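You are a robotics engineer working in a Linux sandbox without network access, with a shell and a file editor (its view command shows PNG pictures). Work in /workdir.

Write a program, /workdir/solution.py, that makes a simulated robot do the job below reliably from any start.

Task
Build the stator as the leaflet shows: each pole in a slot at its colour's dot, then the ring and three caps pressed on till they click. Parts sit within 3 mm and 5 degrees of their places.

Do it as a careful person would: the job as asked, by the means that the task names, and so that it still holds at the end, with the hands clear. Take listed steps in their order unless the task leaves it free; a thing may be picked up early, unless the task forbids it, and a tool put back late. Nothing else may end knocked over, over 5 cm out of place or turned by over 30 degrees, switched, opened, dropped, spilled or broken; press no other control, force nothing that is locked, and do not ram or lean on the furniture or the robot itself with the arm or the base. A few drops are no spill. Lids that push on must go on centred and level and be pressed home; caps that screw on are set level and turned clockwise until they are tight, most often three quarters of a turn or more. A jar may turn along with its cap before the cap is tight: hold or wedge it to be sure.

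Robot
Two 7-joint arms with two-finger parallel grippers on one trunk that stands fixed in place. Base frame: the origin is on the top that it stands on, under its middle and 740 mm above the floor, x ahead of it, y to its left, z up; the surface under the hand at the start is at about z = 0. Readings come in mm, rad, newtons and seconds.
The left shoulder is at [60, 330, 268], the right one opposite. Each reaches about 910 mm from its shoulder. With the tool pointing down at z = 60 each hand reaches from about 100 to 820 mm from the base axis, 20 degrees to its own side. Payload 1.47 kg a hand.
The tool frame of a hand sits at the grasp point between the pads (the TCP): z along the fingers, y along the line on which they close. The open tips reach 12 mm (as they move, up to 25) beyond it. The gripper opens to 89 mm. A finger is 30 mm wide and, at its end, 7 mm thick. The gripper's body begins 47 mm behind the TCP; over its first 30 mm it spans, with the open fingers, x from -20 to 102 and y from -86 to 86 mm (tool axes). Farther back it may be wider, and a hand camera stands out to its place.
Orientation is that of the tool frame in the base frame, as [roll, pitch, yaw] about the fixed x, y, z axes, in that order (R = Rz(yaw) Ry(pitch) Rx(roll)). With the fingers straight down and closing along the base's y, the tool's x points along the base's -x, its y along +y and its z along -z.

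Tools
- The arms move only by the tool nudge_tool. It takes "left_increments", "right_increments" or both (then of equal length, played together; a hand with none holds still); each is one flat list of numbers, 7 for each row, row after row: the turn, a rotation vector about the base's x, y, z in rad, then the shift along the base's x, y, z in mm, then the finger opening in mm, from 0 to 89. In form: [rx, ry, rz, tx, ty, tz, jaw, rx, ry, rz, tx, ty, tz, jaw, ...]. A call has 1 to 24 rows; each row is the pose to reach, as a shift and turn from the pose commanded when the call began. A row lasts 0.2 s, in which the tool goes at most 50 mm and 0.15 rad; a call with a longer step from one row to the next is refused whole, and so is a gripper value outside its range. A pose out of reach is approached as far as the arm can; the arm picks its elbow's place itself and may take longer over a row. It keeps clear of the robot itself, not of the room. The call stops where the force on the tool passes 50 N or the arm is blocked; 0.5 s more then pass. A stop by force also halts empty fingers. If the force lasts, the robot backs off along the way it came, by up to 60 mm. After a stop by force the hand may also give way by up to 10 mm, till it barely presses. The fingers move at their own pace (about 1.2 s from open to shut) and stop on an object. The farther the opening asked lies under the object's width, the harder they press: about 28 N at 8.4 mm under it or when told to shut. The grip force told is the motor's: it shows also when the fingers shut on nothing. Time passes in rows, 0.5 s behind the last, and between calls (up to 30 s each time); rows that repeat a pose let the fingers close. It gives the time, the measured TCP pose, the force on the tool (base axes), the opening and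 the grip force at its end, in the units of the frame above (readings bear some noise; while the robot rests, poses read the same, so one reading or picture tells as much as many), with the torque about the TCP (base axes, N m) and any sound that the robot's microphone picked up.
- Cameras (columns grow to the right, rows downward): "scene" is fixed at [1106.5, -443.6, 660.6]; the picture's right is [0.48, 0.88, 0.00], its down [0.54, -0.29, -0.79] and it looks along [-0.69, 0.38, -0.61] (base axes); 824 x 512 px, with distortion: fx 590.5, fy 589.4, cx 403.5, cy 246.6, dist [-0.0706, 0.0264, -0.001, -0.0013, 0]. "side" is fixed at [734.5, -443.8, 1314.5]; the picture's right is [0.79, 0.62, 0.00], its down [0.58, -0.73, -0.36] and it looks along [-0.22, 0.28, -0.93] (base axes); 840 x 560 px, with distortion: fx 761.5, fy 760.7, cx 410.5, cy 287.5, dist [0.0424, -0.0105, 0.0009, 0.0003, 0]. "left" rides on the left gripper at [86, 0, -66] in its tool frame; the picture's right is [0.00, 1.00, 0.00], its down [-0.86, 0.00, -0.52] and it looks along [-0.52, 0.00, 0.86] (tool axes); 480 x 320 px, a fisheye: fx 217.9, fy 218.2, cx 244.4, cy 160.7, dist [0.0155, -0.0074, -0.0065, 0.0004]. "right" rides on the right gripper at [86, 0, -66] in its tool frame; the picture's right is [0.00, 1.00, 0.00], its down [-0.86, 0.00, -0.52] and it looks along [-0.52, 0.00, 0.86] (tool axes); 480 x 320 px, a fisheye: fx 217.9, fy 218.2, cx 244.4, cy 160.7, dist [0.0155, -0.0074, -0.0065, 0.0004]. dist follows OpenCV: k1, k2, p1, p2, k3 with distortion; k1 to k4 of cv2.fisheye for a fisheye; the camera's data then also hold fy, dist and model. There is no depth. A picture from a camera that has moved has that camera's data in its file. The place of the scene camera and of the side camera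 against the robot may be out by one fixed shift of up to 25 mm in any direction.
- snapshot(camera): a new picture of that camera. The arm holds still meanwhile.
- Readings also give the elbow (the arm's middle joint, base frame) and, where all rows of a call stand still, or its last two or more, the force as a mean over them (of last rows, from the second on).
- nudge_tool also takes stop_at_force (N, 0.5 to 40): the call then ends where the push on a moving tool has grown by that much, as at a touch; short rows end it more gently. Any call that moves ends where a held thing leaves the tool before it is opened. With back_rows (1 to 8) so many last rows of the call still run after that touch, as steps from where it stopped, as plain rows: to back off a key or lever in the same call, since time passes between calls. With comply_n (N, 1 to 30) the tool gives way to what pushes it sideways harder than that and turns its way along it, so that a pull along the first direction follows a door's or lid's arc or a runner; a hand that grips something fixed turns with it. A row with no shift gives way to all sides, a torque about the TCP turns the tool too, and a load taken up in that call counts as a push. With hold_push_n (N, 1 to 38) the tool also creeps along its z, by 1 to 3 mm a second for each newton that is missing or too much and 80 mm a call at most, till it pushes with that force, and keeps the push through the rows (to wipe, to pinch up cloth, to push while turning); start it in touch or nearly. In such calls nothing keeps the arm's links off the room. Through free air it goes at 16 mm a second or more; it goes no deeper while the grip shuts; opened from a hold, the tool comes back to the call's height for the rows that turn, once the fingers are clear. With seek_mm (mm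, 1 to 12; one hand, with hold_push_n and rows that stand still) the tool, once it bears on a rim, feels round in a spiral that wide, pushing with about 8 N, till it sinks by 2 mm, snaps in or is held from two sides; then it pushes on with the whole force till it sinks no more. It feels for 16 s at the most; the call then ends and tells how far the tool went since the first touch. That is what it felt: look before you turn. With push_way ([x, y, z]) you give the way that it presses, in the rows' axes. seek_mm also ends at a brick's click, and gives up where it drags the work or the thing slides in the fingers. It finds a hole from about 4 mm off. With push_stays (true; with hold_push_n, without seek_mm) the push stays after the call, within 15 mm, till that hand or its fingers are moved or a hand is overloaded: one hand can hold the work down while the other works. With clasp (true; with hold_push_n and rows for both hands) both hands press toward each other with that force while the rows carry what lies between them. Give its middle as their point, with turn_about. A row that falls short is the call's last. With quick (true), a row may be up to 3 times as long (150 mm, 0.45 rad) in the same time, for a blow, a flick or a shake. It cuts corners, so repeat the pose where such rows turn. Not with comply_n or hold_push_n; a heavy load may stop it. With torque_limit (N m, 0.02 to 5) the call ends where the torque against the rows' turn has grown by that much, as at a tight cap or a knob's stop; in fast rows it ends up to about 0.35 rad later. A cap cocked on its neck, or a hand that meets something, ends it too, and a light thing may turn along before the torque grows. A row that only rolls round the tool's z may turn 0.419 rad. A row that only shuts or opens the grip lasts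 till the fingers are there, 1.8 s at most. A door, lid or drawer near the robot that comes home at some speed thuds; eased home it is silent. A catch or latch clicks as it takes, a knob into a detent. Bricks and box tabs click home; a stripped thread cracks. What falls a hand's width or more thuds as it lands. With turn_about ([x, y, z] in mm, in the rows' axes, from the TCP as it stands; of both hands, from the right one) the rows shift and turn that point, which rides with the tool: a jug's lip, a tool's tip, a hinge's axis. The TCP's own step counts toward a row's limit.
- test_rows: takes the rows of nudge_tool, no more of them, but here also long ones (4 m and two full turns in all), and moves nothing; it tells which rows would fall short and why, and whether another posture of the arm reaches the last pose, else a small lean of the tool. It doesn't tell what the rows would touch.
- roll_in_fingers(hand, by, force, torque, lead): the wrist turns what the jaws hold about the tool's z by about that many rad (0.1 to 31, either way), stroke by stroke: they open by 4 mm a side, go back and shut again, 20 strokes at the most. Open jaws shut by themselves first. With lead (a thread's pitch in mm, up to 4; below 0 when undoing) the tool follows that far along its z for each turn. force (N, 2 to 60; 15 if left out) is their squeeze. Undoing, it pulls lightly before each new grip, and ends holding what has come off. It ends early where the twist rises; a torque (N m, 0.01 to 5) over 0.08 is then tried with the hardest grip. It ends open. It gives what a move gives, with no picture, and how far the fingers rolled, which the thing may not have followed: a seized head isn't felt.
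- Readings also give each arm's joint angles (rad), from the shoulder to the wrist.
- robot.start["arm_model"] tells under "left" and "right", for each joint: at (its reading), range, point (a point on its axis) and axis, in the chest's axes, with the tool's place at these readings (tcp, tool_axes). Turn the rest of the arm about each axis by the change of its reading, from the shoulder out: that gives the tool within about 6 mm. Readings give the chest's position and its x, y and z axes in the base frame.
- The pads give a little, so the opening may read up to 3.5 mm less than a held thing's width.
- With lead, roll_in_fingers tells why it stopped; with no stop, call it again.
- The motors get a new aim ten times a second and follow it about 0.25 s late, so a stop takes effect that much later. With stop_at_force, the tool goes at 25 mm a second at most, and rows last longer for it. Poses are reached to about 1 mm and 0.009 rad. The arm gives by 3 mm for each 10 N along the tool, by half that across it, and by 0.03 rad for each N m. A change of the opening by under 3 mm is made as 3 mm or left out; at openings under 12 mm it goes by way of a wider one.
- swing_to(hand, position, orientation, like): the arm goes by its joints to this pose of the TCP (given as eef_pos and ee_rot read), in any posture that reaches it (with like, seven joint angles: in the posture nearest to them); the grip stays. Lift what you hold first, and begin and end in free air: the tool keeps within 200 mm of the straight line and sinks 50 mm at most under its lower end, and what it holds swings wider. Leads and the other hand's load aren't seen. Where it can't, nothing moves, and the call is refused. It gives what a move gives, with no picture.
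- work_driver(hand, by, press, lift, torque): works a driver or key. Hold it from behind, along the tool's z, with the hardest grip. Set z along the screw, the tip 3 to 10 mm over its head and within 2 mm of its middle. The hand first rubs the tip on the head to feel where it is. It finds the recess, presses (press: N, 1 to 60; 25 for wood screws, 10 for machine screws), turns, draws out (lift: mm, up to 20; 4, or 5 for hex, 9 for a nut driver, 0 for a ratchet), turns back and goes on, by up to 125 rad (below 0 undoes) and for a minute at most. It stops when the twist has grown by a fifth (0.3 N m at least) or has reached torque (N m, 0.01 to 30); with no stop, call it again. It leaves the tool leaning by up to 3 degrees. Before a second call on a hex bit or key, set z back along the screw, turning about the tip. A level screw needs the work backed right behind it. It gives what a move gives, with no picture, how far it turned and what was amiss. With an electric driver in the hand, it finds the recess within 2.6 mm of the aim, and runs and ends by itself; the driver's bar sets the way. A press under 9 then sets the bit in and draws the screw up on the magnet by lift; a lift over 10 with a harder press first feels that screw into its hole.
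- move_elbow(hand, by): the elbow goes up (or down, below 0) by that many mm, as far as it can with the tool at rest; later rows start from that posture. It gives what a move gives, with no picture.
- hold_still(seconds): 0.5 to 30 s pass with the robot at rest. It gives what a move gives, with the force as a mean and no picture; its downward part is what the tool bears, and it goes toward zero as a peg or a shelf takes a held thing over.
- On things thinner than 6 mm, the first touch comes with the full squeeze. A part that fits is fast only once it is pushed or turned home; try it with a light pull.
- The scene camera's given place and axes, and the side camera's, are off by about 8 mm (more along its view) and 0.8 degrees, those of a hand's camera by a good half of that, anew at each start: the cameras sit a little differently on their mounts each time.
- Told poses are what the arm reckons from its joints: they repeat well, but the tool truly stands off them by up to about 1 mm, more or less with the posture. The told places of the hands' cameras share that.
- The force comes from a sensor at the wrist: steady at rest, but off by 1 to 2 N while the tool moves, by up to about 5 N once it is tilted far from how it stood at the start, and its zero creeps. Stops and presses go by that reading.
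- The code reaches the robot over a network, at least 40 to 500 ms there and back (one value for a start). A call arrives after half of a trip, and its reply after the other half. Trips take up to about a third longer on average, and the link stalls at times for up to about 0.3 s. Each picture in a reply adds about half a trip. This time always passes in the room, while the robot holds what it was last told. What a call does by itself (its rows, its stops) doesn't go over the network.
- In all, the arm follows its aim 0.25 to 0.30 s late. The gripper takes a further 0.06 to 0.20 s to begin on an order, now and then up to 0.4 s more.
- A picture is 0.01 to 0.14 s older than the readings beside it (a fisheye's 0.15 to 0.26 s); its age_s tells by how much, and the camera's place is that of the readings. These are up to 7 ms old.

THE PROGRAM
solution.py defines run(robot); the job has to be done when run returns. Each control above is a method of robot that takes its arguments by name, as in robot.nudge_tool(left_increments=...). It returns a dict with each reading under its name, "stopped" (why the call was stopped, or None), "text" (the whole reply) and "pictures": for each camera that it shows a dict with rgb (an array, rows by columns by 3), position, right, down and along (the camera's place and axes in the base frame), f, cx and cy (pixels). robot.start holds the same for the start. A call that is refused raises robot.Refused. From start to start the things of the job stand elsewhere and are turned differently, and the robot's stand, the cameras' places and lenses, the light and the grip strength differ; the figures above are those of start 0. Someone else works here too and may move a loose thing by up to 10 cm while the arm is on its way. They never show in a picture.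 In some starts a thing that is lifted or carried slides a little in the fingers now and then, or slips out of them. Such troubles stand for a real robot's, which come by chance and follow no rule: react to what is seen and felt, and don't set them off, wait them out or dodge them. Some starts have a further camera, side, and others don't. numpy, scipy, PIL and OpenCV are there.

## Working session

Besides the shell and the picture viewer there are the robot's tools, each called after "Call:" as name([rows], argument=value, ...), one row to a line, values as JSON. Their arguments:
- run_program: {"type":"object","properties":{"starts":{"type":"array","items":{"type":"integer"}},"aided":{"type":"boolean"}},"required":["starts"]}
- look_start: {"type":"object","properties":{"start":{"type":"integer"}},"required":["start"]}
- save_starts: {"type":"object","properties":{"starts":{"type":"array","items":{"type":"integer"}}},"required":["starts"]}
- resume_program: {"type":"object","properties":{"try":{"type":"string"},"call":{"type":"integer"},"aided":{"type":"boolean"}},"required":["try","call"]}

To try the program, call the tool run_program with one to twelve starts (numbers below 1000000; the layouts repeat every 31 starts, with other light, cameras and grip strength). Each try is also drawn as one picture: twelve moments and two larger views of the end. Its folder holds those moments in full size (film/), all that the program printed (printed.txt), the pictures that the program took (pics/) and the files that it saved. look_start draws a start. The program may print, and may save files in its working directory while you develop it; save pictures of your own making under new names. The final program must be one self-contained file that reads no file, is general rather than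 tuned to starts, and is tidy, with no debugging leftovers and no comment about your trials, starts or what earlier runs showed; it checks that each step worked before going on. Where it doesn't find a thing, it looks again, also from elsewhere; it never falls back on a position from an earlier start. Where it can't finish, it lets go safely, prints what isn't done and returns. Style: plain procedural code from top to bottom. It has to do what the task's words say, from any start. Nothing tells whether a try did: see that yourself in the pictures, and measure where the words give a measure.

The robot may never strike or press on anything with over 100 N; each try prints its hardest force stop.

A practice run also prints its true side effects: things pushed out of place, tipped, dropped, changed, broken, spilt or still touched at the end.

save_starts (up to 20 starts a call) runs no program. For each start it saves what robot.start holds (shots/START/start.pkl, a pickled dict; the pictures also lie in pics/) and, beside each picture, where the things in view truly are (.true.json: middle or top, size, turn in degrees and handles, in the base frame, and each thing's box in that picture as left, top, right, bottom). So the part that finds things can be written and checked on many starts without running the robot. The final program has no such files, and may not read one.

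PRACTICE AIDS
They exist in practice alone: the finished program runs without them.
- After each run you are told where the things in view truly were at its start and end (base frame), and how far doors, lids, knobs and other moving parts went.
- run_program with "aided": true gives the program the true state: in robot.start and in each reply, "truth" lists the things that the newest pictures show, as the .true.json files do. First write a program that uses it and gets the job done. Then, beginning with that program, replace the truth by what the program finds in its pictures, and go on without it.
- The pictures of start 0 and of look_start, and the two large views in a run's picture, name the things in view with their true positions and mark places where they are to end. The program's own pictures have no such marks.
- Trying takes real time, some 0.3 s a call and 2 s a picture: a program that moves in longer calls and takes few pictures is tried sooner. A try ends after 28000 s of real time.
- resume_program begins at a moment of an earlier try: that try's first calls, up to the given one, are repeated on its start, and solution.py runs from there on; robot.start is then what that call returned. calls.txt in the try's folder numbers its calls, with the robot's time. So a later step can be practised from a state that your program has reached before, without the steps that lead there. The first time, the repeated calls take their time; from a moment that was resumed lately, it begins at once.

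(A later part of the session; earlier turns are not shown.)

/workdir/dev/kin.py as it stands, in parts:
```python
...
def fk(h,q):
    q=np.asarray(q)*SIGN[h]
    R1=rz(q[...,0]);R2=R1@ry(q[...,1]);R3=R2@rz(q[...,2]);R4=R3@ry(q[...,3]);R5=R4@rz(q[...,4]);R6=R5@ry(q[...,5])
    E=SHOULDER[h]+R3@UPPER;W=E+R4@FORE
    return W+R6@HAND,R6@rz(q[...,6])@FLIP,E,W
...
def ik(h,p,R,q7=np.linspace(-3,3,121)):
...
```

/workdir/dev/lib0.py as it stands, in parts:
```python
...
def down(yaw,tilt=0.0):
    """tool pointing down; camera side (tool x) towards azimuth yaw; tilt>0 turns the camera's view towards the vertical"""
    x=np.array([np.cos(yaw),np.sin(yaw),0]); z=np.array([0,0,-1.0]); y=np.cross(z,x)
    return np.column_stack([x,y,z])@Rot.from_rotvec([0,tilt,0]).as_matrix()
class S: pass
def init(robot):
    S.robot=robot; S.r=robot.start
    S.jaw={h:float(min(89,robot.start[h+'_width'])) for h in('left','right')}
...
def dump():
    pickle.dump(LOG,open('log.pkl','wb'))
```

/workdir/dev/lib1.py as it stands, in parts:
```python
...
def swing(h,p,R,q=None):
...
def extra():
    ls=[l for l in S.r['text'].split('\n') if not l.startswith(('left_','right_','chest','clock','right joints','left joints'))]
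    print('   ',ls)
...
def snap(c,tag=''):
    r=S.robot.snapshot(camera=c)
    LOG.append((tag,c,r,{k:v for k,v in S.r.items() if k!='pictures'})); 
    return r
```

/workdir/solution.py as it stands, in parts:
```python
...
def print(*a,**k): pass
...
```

View /workdir/view/a.png

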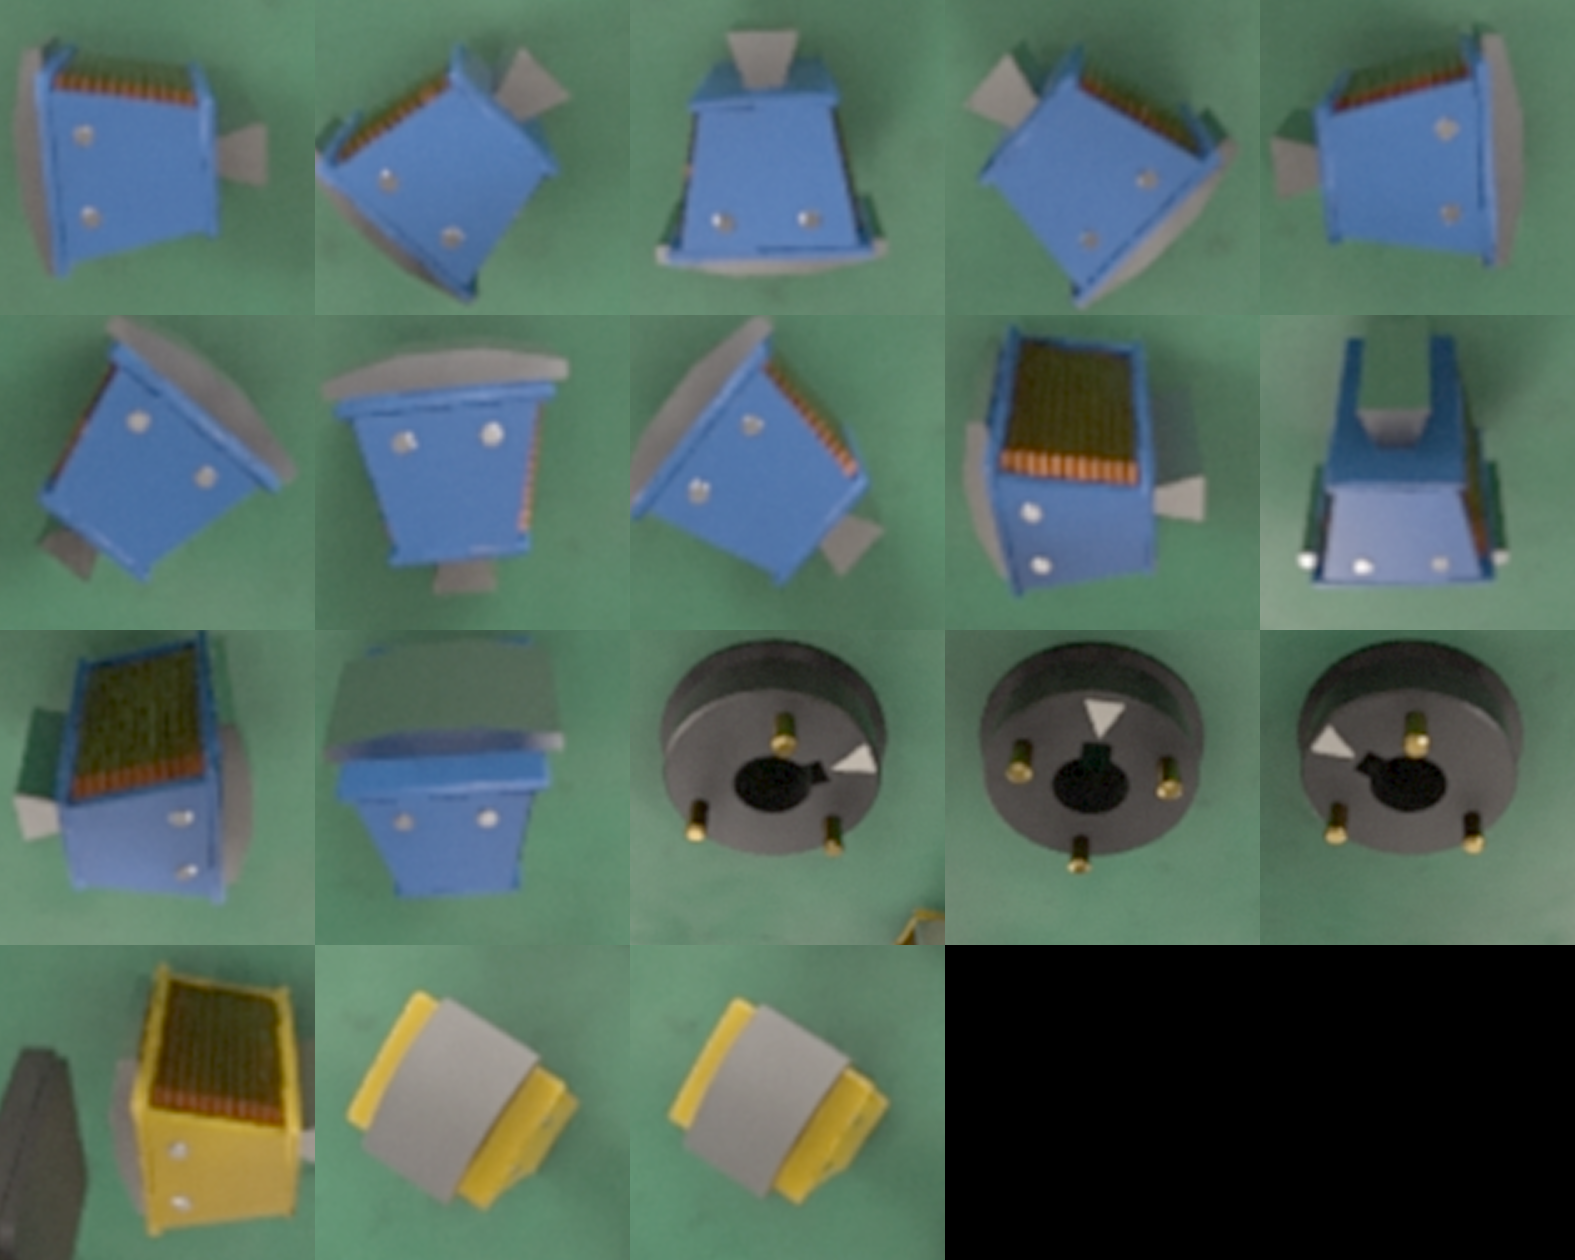

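```bash
cd /workdir; ls; ls dev runs; cat dev/cam.py; cat dev/kin.py; cat dev/starts.py; cat dev/sheet.py
```

```text
dev
pics
runs
shots
solution.py
start0
view
dev:
cal0.pkl
cam.py
caps.py
exp1.py
exp2.py
exp3.py
exp4.py
exp5.py
kin.py
lib0.py
lib1.py
lib2.py
mute.txt
sheet.py
starts.py
t1.py
t2.py
t3.py
t4.py
t5.py

runs:
003_start0
004_start0
005_start0
006_start1
006_start13
006_start17
006_start4
006_start8
006_start9
007_start0
import numpy as np, cv2, pickle
from scipy.spatial.transform import Rotation as Rot
from scipy.optimize import least_squares
def mkcam(p):
    A=np.array([p['right'],p['down'],p['along']],float)
    u,_,vt=np.linalg.svd(A)
    return dict(o=np.array(p['position'],float),A=u@vt,f=np.array([p['f'],p['fy']]),c=np.array([p['cx'],p['cy']]),k=np.array(p['dist'],float),fish=p['model']=='fisheye',rgb=p['rgb'])
def corr(c,x):
    d=dict(c); d['o']=c['o']+c['A'].T@x[:3]; d['A']=Rot.from_rotvec(x[3:6]).as_matrix()@c['A']; return d
def project(c,P):
    q=(np.asarray(P,float)-c['o'])@c['A'].T; k=c['k']
    if c['fish']:
        r=np.hypot(q[...,0],q[...,1]); t=np.arctan2(r,q[...,2]); t2=t*t
        s=t*(1+t2*(k[0]+t2*(k[1]+t2*(k[2]+t2*k[3]))))/np.maximum(r,1e-9)
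        xy=q[...,:2]*s[...,None]
    else:
        z=np.maximum(q[...,2],1e-3); x=q[...,0]/z; y=q[...,1]/z; r2=x*x+y*y
        s=1+r2*(k[0]+r2*(k[1]+r2*k[4]))
        xy=np.stack([x*s+2*k[2]*x*y+k[3]*(r2+2*x*x),y*s+k[2]*(r2+2*y*y)+2*k[3]*x*y],-1)
    return xy*c['f']+c['c']
def rays(c,uv):
    xy=(np.asarray(uv,float)-c['c'])/c['f']; k=c['k']
    if c['fish']:
        d=np.maximum(np.linalg.norm(xy,axis=-1),1e-9); t=d.copy()
        for _ in range(8):
            t2=t*t; t=d/(1+t2*(k[0]+t2*(k[1]+t2*(k[2]+t2*k[3]))))
        v=np.concatenate([xy*(np.sin(t)/d)[...,None],np.cos(t)[...,None]],-1)
    else:
        x,y=xy[...,0],xy[...,1]
        for _ in range(8):
            r2=x*x+y*y; s=1+r2*(k[0]+r2*(k[1]+r2*k[4]))
            x,y=(xy[...,0]-2*k[2]*x*y-k[3]*(r2+2*x*x))/s,(xy[...,1]-k[2]*(r2+2*y*y)-2*k[3]*x*y)/s
        v=np.stack([x,y,np.ones_like(x)],-1); v/=np.linalg.norm(v,axis=-1,keepdims=True)
    return v@c['A']
def onplane(c,uv,z):
    v=rays(c,uv); return c['o']+v*((z-c['o'][2])/v[...,2])[...,None]
def sample(c,P,img=None):
    uv=project(c,P).astype(np.float32); img=c['rgb'] if img is None else img
    return cv2.remap(img,uv[...,0],uv[...,1],cv2.INTER_CUBIC)
def rectify(c,ctr,half,z,res=0.2,yaw=0):
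    g=np.arange(-half,half+1e-6,res); X,Y=np.meshgrid(g,-g)
    cs,sn=np.cos(yaw),np.sin(yaw)
    return sample(c,np.stack([ctr[0]+cs*X-sn*Y,ctr[1]+sn*X+cs*Y,np.full_like(X,z)],-1))
def tri(cs,uvs):
    M=np.zeros((3,3)); b=np.zeros(3)
    for c,uv in zip(cs,uvs):
        v=rays(c,np.array(uv,float)); N=np.eye(3)-np.outer(v,v); M+=N; b+=N@c['o']
    P=np.linalg.solve(M,b)
    return P,[np.round(project(c,P)-uv,1) for c,uv in zip(cs,uvs)]
import numpy as np
SHOULDER={'left':np.array([60,330,268.]),'right':np.array([60,-330,268.])}
SIGN={'left':np.array([-1,1,-1,1,-1,1,-1.]),'right':np.ones(7)}
LO=np.array([-3.054,-2.024,-3.054,-0.052,-3.054,-1.658,-3.054]);HI=np.array([3.054,2.059,3.054,3.159,3.054,3.106,3.054])
UPPER=np.array([52.5,0,293]);FORE=np.array([-77.5,0,342.5]);HAND=np.array([-76,0,246.8]);FLIP=np.diag([-1,-1,1.])
def rz(a):
    c,s=np.cos(a),np.sin(a);o=np.zeros_like(c)
    return np.stack([c,-s,o,s,c,o,o,o,o+1],-1).reshape(np.shape(a)+(3,3))
def ry(a):
    c,s=np.cos(a),np.sin(a);o=np.zeros_like(c)
    return np.stack([c,o,s,o,o+1,o,-s,o,c],-1).reshape(np.shape(a)+(3,3))
def fk(h,q):
    q=np.asarray(q)*SIGN[h]
    R1=rz(q[...,0]);R2=R1@ry(q[...,1]);R3=R2@rz(q[...,2]);R4=R3@ry(q[...,3]);R5=R4@rz(q[...,4]);R6=R5@ry(q[...,5])
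    E=SHOULDER[h]+R3@UPPER;W=E+R4@FORE
    return W+R6@HAND,R6@rz(q[...,6])@FLIP,E,W
def wrap(a): return (a+np.pi)%(2*np.pi)-np.pi
def ik(h,p,R,q7=np.linspace(-3,3,121)):
    R6=R@FLIP@rz(-q7);d=p-R6@HAND-SHOULDER[h]
    lu,lf=np.linalg.norm(UPPER),np.linalg.norm(FORE)
    c=((d*d).sum(1)-lu*lu-lf*lf)/(2*lu*lf)
    q4=np.arctan2(UPPER[0],UPPER[2])-np.arctan2(FORE[0],FORE[2])+np.arccos(np.clip(c,-1,1))
    d4=ry(-q4)@UPPER+FORE;d6=np.einsum('nij,ni->nj',R6,d)
    s=-d6[:,1]/d4[:,0];ok=(abs(c)<1)&(abs(s)<1)
    out=[]
    for q5 in(np.arcsin(np.clip(s,-1,1)),np.pi-np.arcsin(np.clip(s,-1,1))):
        q6=np.arctan2(d4[:,0]*np.cos(q5),d4[:,2])-np.arctan2(d6[:,0],d6[:,2])
        R3=R6@ry(-q6)@rz(-q5)@ry(-q4)
        for f in(1,-1):
            q=np.stack([np.arctan2(f*R3[:,1,2],f*R3[:,0,2]),f*np.arccos(np.clip(R3[:,2,2],-1,1)),np.arctan2(f*R3[:,2,1],-f*R3[:,2,0]),q4,wrap(q5),wrap(q6),q7],1)*SIGN[h]
            out.append(q[ok&(q>LO).all(1)&(q<HI).all(1)])
    return np.vstack(out)
import sys; sys.path.insert(0,'dev')
from cam import *; from sheet import *; import json
def load(i):
    s=pickle.load(open(f'shots/{i}/start.pkl','rb')); T={}
    for c in s['pictures']:
        T[c]=json.load(open(f'shots/{i}/pics/000_{c}.true.json'))['things']
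    return s,T
def truecam(s,T,n):
    c=mkcam(s['pictures'][n]); H,W=c['rgb'].shape[:2]
    th=[t for t in T[n] if ('pole' in t['name'] or 'cap' in t['name']) and min(t['box'][:2])>2 and t['box'][2]<W-2 and t['box'][3]<H-2]
    P=np.array([t['centre'] for t in th]); uv=np.array([[(t['box'][0]+t['box'][2])/2-.5,(t['box'][1]+t['box'][3])/2-.5] for t in th])
    r=least_squares(lambda x:np.r_[(project(corr(c,x),P)-uv).ravel(),x/np.array([15,15,15,.012,.012,.012])],np.zeros(6),loss='soft_l1',x_scale=[1,1,1,.001,.001,.001])
    return corr(c,r.x),r.x
import cv2,numpy as np
def sheet(ims,path,cols=3,labels=None):
    h=max(i.shape[0] for i in ims); w=max(i.shape[1] for i in ims)
    rows=(len(ims)+cols-1)//cols
    out=np.zeros((rows*h,cols*w,3),np.uint8)
    for k,im in enumerate(ims):
        if im.ndim==2: im=np.dstack([im]*3)
        y,x=k//cols*h,k%cols*w
        out[y:y+im.shape[0],x:x+im.shape[1]]=im
        if labels: cv2.putText(out,str(labels[k]),(x+4,y+14),0,0.45,(255,255,0),1,cv2.LINE_AA)
    cv2.imwrite(path,out[...,::-1])
def crop(im,c,r,z=4):
    M=np.array([[z,0,z*(r-c[0])],[0,z,z*(r-c[1])]],float)
    return cv2.warpAffine(im,M,(int(2*r*z),int(2*r*z)),flags=cv2.INTER_CUBIC)
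```

```bash
cd /workdir; cat dev/lib0.py dev/lib1.py dev/lib2.py; cat dev/caps.py dev/t5.py; cat dev/mute.txt | head -c 500; cat shots/0/pics/000_scene.true.json | head -c 3000
```

```text
import numpy as np, cv2, pickle, time
from scipy.spatial.transform import Rotation as Rot
LOG=[]
def Rof(r,h): return Rot.from_euler('xyz',r[h+'_ee_rot']).as_matrix()
def Pof(r,h): return np.array(r[h+'_eef_pos'],float)
def down(yaw,tilt=0.0):
    """tool pointing down; camera side (tool x) towards azimuth yaw; tilt>0 turns the camera's view towards the vertical"""
    x=np.array([np.cos(yaw),np.sin(yaw),0]); z=np.array([0,0,-1.0]); y=np.cross(z,x)
    return np.column_stack([x,y,z])@Rot.from_rotvec([0,tilt,0]).as_matrix()
class S: pass
def init(robot):
    S.robot=robot; S.r=robot.start
    S.jaw={h:float(min(89,robot.start[h+'_width'])) for h in('left','right')}
def move(h,p,R=None,jaw=None,turn=None,step=45,**kw):
    p0=Pof(S.r,h); R0=Rof(S.r,h)
    if R is None: R=R0
    if jaw is not None: S.jaw[h]=jaw
    rv=Rot.from_matrix(R@R0.T).as_rotvec(); d=np.array(p,float)-p0
    n=int(max(1,np.ceil(np.linalg.norm(d)/step),np.ceil(np.linalg.norm(rv)/0.14)))
    assert n<=24,n
    rows=[]
    for k in range(1,n+1): rows+=[*(rv*k/n),*(d*k/n),S.jaw[h]]
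    S.r=S.robot.nudge_tool(**{h+'_increments':[float(v) for v in rows]},**kw)
    print('move',h,np.round(p,1),'->',S.r[h+'_eef_pos'],'rot err',np.round(Rot.from_matrix(R@Rof(S.r,h).T).as_rotvec(),4),'F',S.r[h+'_contact_force'],'w',S.r[h+'_width'],'q',S.r[h+'_joint angles'],'stop',S.r['stopped'],'t',S.r['clock'],list(S.r.get('pictures',{})))
    return S.r
def snap(c,tag=''):
    r=S.robot.snapshot(camera=c)
    LOG.append((tag,c,r)); 
    return r
def dump():
    pickle.dump(LOG,open('log.pkl','wb'))
def Q(h): return np.array(S.r[h+'_joint angles'])
def best(h,p,R):
    qs=ik(h,np.array(p,float),R)
    if not len(qs): return None,1e9
    E=fk(h,qs)[2]
    cost=-E[:,2]/100+0.3*np.linalg.norm(qs-Q(h),axis=1)+20*np.maximum(0,0.45-np.minimum(qs-LO,HI-qs)).sum(1)
    return qs[np.argmin(cost)],cost.min()
def swing(h,p,R,q=None):
    if q is None: q=best(h,p,R)[0]
    t=S.r['clock']
    try:
        S.r=S.robot.swing_to(hand=h,position=[float(v) for v in p],orientation=[float(v) for v in Rot.from_matrix(R).as_euler('xyz')],like=[float(v) for v in q])
    except S.robot.Refused as e:
        print('REFUSED',h,np.round(p),np.round(q,2),e); return False
    print('swing',h,np.round(p,1),'->',S.r[h+'_eef_pos'],'like',np.round(q,2),'dq',np.round(Q(h)-q,2),'stop',S.r['stopped'],'dt',round(S.r['clock']-t,1))
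    return True
def extra():
    ls=[l for l in S.r['text'].split('\n') if not l.startswith(('left_','right_','chest','clock','right joints','left joints'))]
    print('   ',ls)
def jaw(h,w,rows=2):
    S.jaw[h]=w
    S.r=S.robot.nudge_tool(**{h+'_increments':[0,0,0,0,0,0,float(w)]*rows})
    print('jaw',w,S.r[h+'_width'],S.r[h+'_finger_force'],S.r[h+'_eef_pos'],S.r[h+'_contact_force']);extra()
def snap(c,tag=''):
    r=S.robot.snapshot(camera=c)
    LOG.append((tag,c,r,{k:v for k,v in S.r.items() if k!='pictures'})); 
    return r
np.set_printoptions(precision=2,suppress=True,linewidth=200)
CMD={}
def sw(h,p,R):
    swing(h,p,R); CMD[h]=(np.array(p,float),R)
def go(h,p,R=None,step=40,hold=2,quiet=False,**kw):
    p0,R0=CMD[h]
    if R is None: R=R0
    rv=Rot.from_matrix(R@R0.T).as_rotvec(); d=np.array(p,float)-p0
    n=int(max(1,np.ceil(np.linalg.norm(d)/step),np.ceil(np.linalg.norm(rv)/0.14)))
    rows=[]
    for k in list(range(1,n+1))+[n]*hold: rows+=[*(rv*k/n),*(d*k/n),S.jaw[h]]
    S.r=S.robot.nudge_tool(**{h+'_increments':[float(v) for v in rows]},**kw)
    CMD[h]=(np.array(p,float),R)
    if S.r['stopped']:
        if 'measured one' in S.r['stopped']: CMD[h]=(Pof(S.r,h),Rof(S.r,h))
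        else:
            f=(Pof(S.r,h)-p0)@d/(d@d); CMD[h]=(p0+f*d,R)
    print('go',np.round(p,1),'err',Pof(S.r,h)-p,'rot mrad',1000*Rot.from_matrix(Rof(S.r,h)@R.T).as_rotvec(),'F',S.r[h+'_contact_force'],'T',S.r[h+'_torque'],'w',S.r[h+'_width'],'STOP '+S.r['stopped'][:20] if S.r['stopped'] else '')
def near(r,C,d=70):
    print('   ',[(x['name'][:6],x['centre'],x['yaw'],x['tilt']) for x in r['truth'] if np.hypot(*(np.array(x['centre'][:2])-C))<d])
LINKS=[(0,(0,0,-268),(0,0,-100),55),(1,(0,0,-100),(0,0,0),55),(2,(0,60,0),(0,60,60),52),(2,(0,0,150),(0,0,190),50),(3,(-50,0,-90),(0,0,0),50),(4,(0,-60,0),(-77,-60,60),50),(4,(-77,0,130),(-77,0,175),45),(5,(0,0,-170),(0,-60,0),45),(6,(0,0,0),(-76,0,0),45),(6,(-76,0,0),(-76,0,100),42)]
MAST=[((-10,0,0),(-10,0,60),45),((-10,0,100),(-10,0,900),20)]
import sys; sys.path.insert(0,'dev')
from starts import *; from kin import *
def frames(h,q):
    q=np.asarray(q)*SIGN[h]
    R1=rz(q[...,0]);R2=R1@ry(q[...,1]);R3=R2@rz(q[...,2]);R4=R3@ry(q[...,3]);R5=R4@rz(q[...,4]);R6=R5@ry(q[...,5]);R7=R6@rz(q[...,6])@FLIP
    E=SHOULDER[h]+R3@UPPER;W=E+R4@FORE
    return [(SHOULDER[h],np.eye(3)),(SHOULDER[h],R1),(SHOULDER[h],R2),(E,R3),(E,R4),(W,R5),(W,R6),(W+R6@HAND,R7)]
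exec(open('dev/caps.py').read())
def circ(im,c,p,r,col):
    v=p-c['o'];d=np.linalg.norm(v);v/=d
    if d<r*1.2 or (c['A']@v)[2]<.6: return
    a=np.cross(v,[0,0,1]);a/=np.linalg.norm(a);b=np.cross(v,a);t=np.linspace(0,6.283,40)[:,None]
    cv2.polylines(im,[np.int32(project(c,p+r*(np.cos(t)*a+np.sin(t)*b))*16)],True,col,1,cv2.LINE_AA,4)
cols=[(255,0,0),(255,128,0),(255,255,0),(0,255,0),(0,255,255),(0,0,255),(255,0,255),(255,255,255)]
ims=[]
for i,n in eval(sys.argv[1]):
    s,T=load(i);c,x=truecam(s,T,n);im=c['rgb'].copy()
    for h in SIGN:
        F=frames(h,s[h+'_joint angles'])
        for k,a,b,r in LINKS:
            for t in np.linspace(0,1,int(np.linalg.norm(np.subtract(a,b))/60)+2): circ(im,c,F[k][0]+F[k][1]@(np.array(a)*(1-t)+np.array(b)*t),r,cols[k])
    for a,b,r in MAST:
        for t in np.linspace(0,1,int(np.linalg.norm(np.subtract(a,b))/50)+2): circ(im,c,np.array(a)*(1-t)+np.array(b)*t,r,(255,100,100))
    ims.append(im)
sheet(ims,'view/a.png',2)
import atexit
_run=run
def run(robot):
    try: _run(robot)
    finally: print(' '*3000)
{"time_s": 0.0, "things": [{"name": "stator carrier", "centre": [472.0, 46.0, 32.0], "size": [148.0, 148.0, 64.0], "yaw": -179.0, "tilt": 0, "foot_top_z": [0.0, 64.0], "box": [437, 227, 522, 287]}, {"name": "red stator pole", "centre": [437.0, -137.0, 19.0], "size": [37.0, 35.0, 38.0], "yaw": 58.0, "tilt": 0, "foot_top_z": [0.0, 38.0], "box": [364, 258, 387, 287]}, {"name": "yellow stator pole", "centre": [658.0, -23.0, 19.0], "size": [37.0, 35.0, 38.0], "yaw": -155.0, "tilt": 0, "foot_top_z": [0.0, 38.0], "box": [495, 314, 524, 348]}, {"name": "blue stator pole", "centre": [322.0, -108.0, 19.0], "size": [37.0, 35.0, 38.0], "yaw": -86.0, "tilt": 0, "foot_top_z": [0.0, 38.0], "box": [350, 219, 373, 246]}, {"name": "red stator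 pole", "centre": [609.0, -94.0, 19.0], "size": [37.0, 35.0, 38.0], "yaw": -106.0, "tilt": 0, "foot_top_z": [0.0, 38.0], "box": [439, 315, 465, 346]}, {"name": "yellow stator pole", "centre": [231.0, 10.0, 19.0], "size": [37.0, 35.0, 38.0], "yaw": 66.0, "tilt": 0, "foot_top_z": [0.0, 38.0], "box": [387, 179, 406, 202]}, {"name": "blue stator pole", "centre": [526.0, -151.0, 19.0], "size": [37.0, 35.0, 38.0], "yaw": -168.0, "tilt": 0, "foot_top_z": [0.0, 38.0], "box": [376, 290, 403, 322]}, {"name": "red stator pole", "centre": [158.0, -120.0, 19.0], "size": [37.0, 35.0, 38.0], "yaw": -99.0, "tilt": 0, "foot_top_z": [0.0, 38.0], "box": [312, 179, 332, 203]}, {"name": "yellow stator pole", "centre": [434.0, -69.0, 19.0], "size": [37.0, 35.0, 38.0], "yaw": -98.0, "tilt": 0, "foot_top_z": [0.0, 38.0], "box": [398, 246, 422, 274]}, {"name": "blue stator pole", "centre": [589.0, 66.0, 19.0], "size": [37.0, 35.0, 38.0], "yaw": 73.0, "tilt": 0, "foot_top_z": [0.0, 38.0], "box": [518, 271, 544, 300]}, {"name": "connection ring", "centre": [173.0, 105.0, 14.0], "size": [59.0, 59.0, 28.0], "yaw": 111.0, "tilt": 0, "foot_top_z": [0.0, 28.0], "box": [410, 159, 437, 180]}, {"name": "masking cap", "centre": [712.0, -17.0, 9.0], "size": [13.0, 13.0, 18.0], "yaw": -56.0, "tilt": 0, "foot_top_z": [0.0, 18.0], "box": [530, 353, 541, 368]}, {"name": "masking cap", "centre": [828.0, -49.0, 9.0], "size": [13.0, 13.0, 18.0], "yaw": 131.0, "tilt": 0, "foot_top_z": [0.0, 18.0], "box": [566, 422, 579, 438]}, {"name": "masking cap", "centre": [635.0, 148.0, 9.0], "size": [13.0, 13.0, 18.0], "yaw": 7.0, "tilt": 0, "foot_top_z": [0.0, 18.0], "box": [582, 285, 592, 298]}, {"name": "stator leaflet", "centre": [439.0, 328.0, 133.0], "size": [420.0, 193.0, 265.0], "yaw": -4.0, "tilt": 0, "foot_top_z": [0.0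, 265.0], "box": [491, 36, 737, 283]}]}
```

View /workdir/start0/pics/000_scene.png

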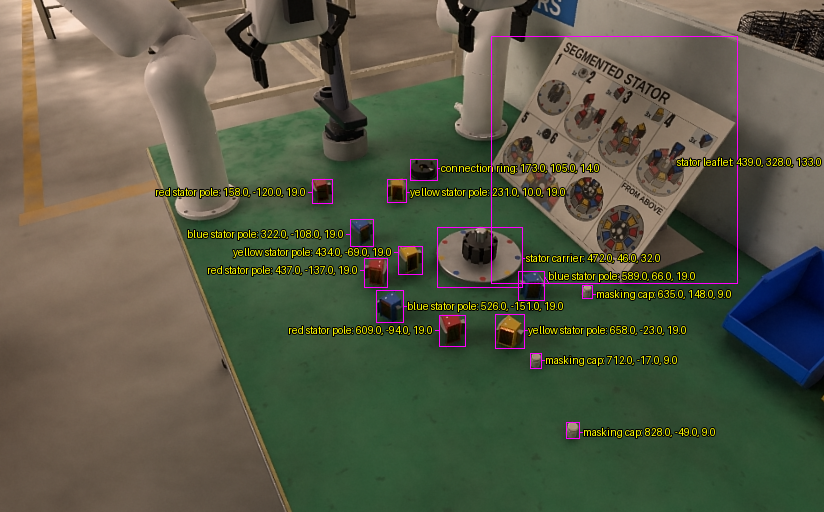

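```bash
cd /workdir; sed -i "s/if ('pole' in t\['name'\] or 'cap' in t\['name'\]) and/if 'box' in t and ('pole' in t['name'] or 'cap' in t['name']) and/" dev/starts.py; python dev/t5.py "[(0,'side'),(16,'scene'),(26,'scene'),(15,'scene')]"
```

```text
(no output)
```

View /workdir/view/a.png

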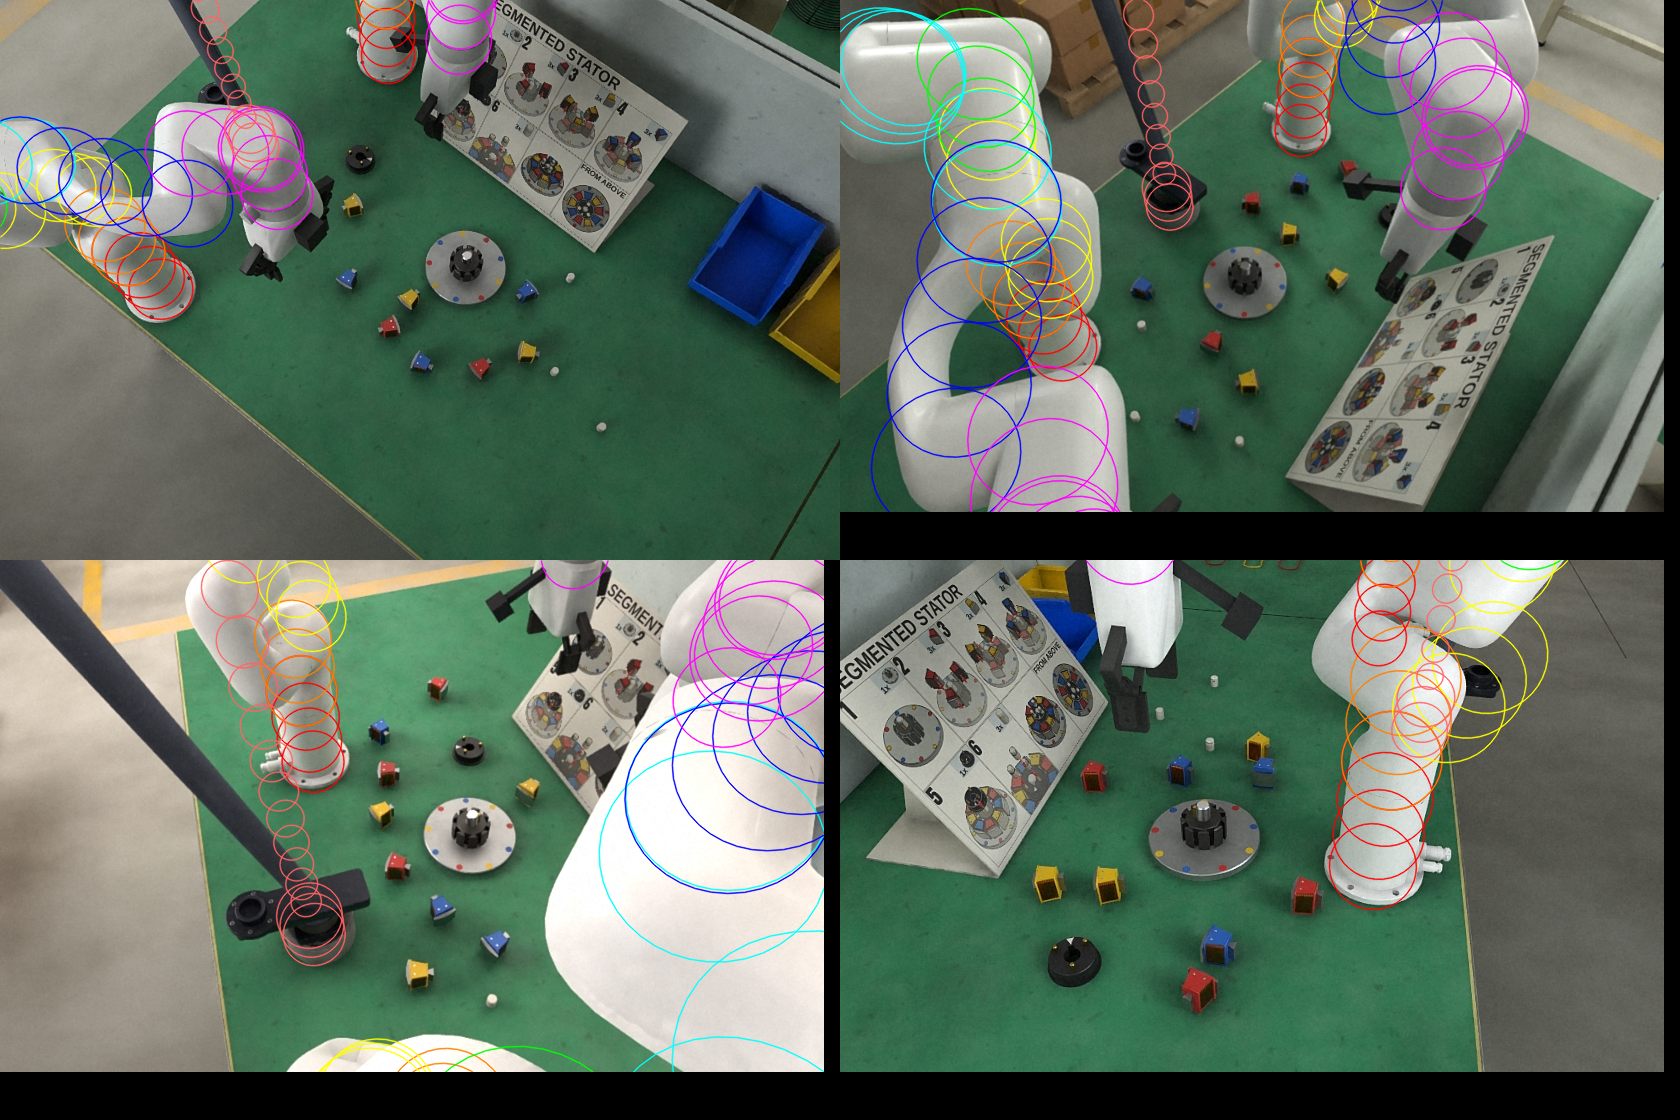

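```bash
cd /workdir; cat > dev/exp6.py <<'E'
def run(robot):
    init(robot)
    def show():
        r=snap('scene'); print('   ',[(x['name'][:14],x['centre'],x['yaw'],x['tilt']) for x in r['truth'] if 'leaf' in x['name'] or 'carr' in x['name']])
    # elbow postures towards the wall
    h='left'; p=np.array([330,60,200.]); R=down(0)
    qs=ik(h,p,R); E=fk(h,qs)[2]
    for ymax in (480,520,560,600):
        k=np.argmin(abs(E[:,1]-ymax)+ (E[:,2]<300)*1000); print('want elbow',E[k]); 
        if swing(h,p,R,qs[k]): print('   got elbow',S.r[h+'_elbow'],S.r[h+'_contact_force']); extra()
    print('into carrier'); 
    if swing(h,np.array([472,46,50.]),down(0)): extra()
    show()
    print('near carrier'); 
    if swing(h,np.array([472,46,100.]),down(0)): extra()
    print('before leaflet')
    if swing(h,np.array([439,170,100.]),down(-1.57)): extra()
    print('behind leaflet')
    if swing(h,np.array([720,330,100.]),down(0)): extra()
    show()
    print('other side of leaflet')
    if swing(h,np.array([190,200,100.]),down(0)): extra()
    show()
    print('in leaflet')
    if swing(h,np.array([439,310,100.]),down(-1.57)): extra()
    show()
    print('in mast')
    if swing(h,np.array([0,0,100.]),down(0)): extra()
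    print('in other hand')
    if swing(h,np.array([337,-180,344.]),down(0)): extra()
    dump()
E
cat dev/kin.py dev/lib0.py dev/lib1.py dev/lib2.py dev/exp6.py dev/mute.txt > solution.py
```

```text
(no output)
```

Call:
run_program(starts=[0], aided=true)

```text
start 0: the program ran to its end; ended at 31 s after 16 calls; force stops 0; side effects: none; picture: runs/008_start0/film.png
truly, at the start (base frame, mm): stator carrier middle [472.0, 46.0, 32.0], turned -179.0 degrees; red stator pole middle [437.0, -137.0, 19.0], turned 58.0 degrees; yellow stator pole middle [658.0, -23.0, 19.0], turned -155.0 degrees; blue stator pole middle [322.0, -108.0, 19.0], turned -86.0 degrees; red stator pole middle [609.0, -94.0, 19.0], turned -106.0 degrees; yellow stator pole middle [231.0, 10.0, 19.0], turned 66.0 degrees; blue stator pole middle [526.0, -151.0, 19.0], turned -168.0 degrees; red stator pole middle [158.0, -120.0, 19.0], turned -99.0 degrees; yellow stator pole middle [434.0, -69.0, 19.0], turned -98.0 degrees; blue stator pole middle [589.0, 66.0, 19.0], turned 73.0 degrees; connection ring middle [173.0, 105.0, 14.0], turned 111.0 degrees; masking cap middle [712.0, -17.0, 9.0], turned -56.0 degrees; masking cap middle [828.0, -49.0, 9.0], turned 131.0 degrees; masking cap middle [635.0, 148.0, 9.0], turned 7.0 degrees; stator leaflet middle [439.0, 328.0, 133.0], turned -4.0 degrees
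truly, at the end (base frame, mm): stator carrier middle [472.0, 46.0, 32.0], turned -179.0 degrees; red stator pole middle [437.0, -137.0, 19.0], turned 58.0 degrees; yellow stator pole middle [658.0, -23.0, 19.0], turned -155.0 degrees; blue stator pole middle [322.0, -108.0, 19.0], turned -86.0 degrees; red stator pole middle [609.0, -94.0, 19.0], turned -106.0 degrees; yellow stator pole middle [231.0, 10.0, 19.0], turned 66.0 degrees; blue stator pole middle [526.0, -151.0, 19.0], turned -168.0 degrees; red stator pole middle [158.0, -120.0, 19.0], turned -99.0 degrees; yellow stator pole middle [434.0, -69.0, 19.0], turned -98.0 degrees; blue stator pole middle [589.0, 66.0, 19.0], turned 73.0 degrees; connection ring middle [173.0, 105.0, 14.0], turned 111.0 degrees; masking cap middle [712.0, -17.0, 9.0], turned -56.0 degrees; masking cap middle [828.0, -49.0, 9.0], turned 131.0 degrees; masking cap middle [635.0, 148.0, 9.0], turned 7.0 degrees; stator leaflet middle [437.0, 375.0, 133.0], turned 0.0 degrees; plate fan leaflet middle [450.0, 731.0, 133.0], turned 180.0 degrees
```

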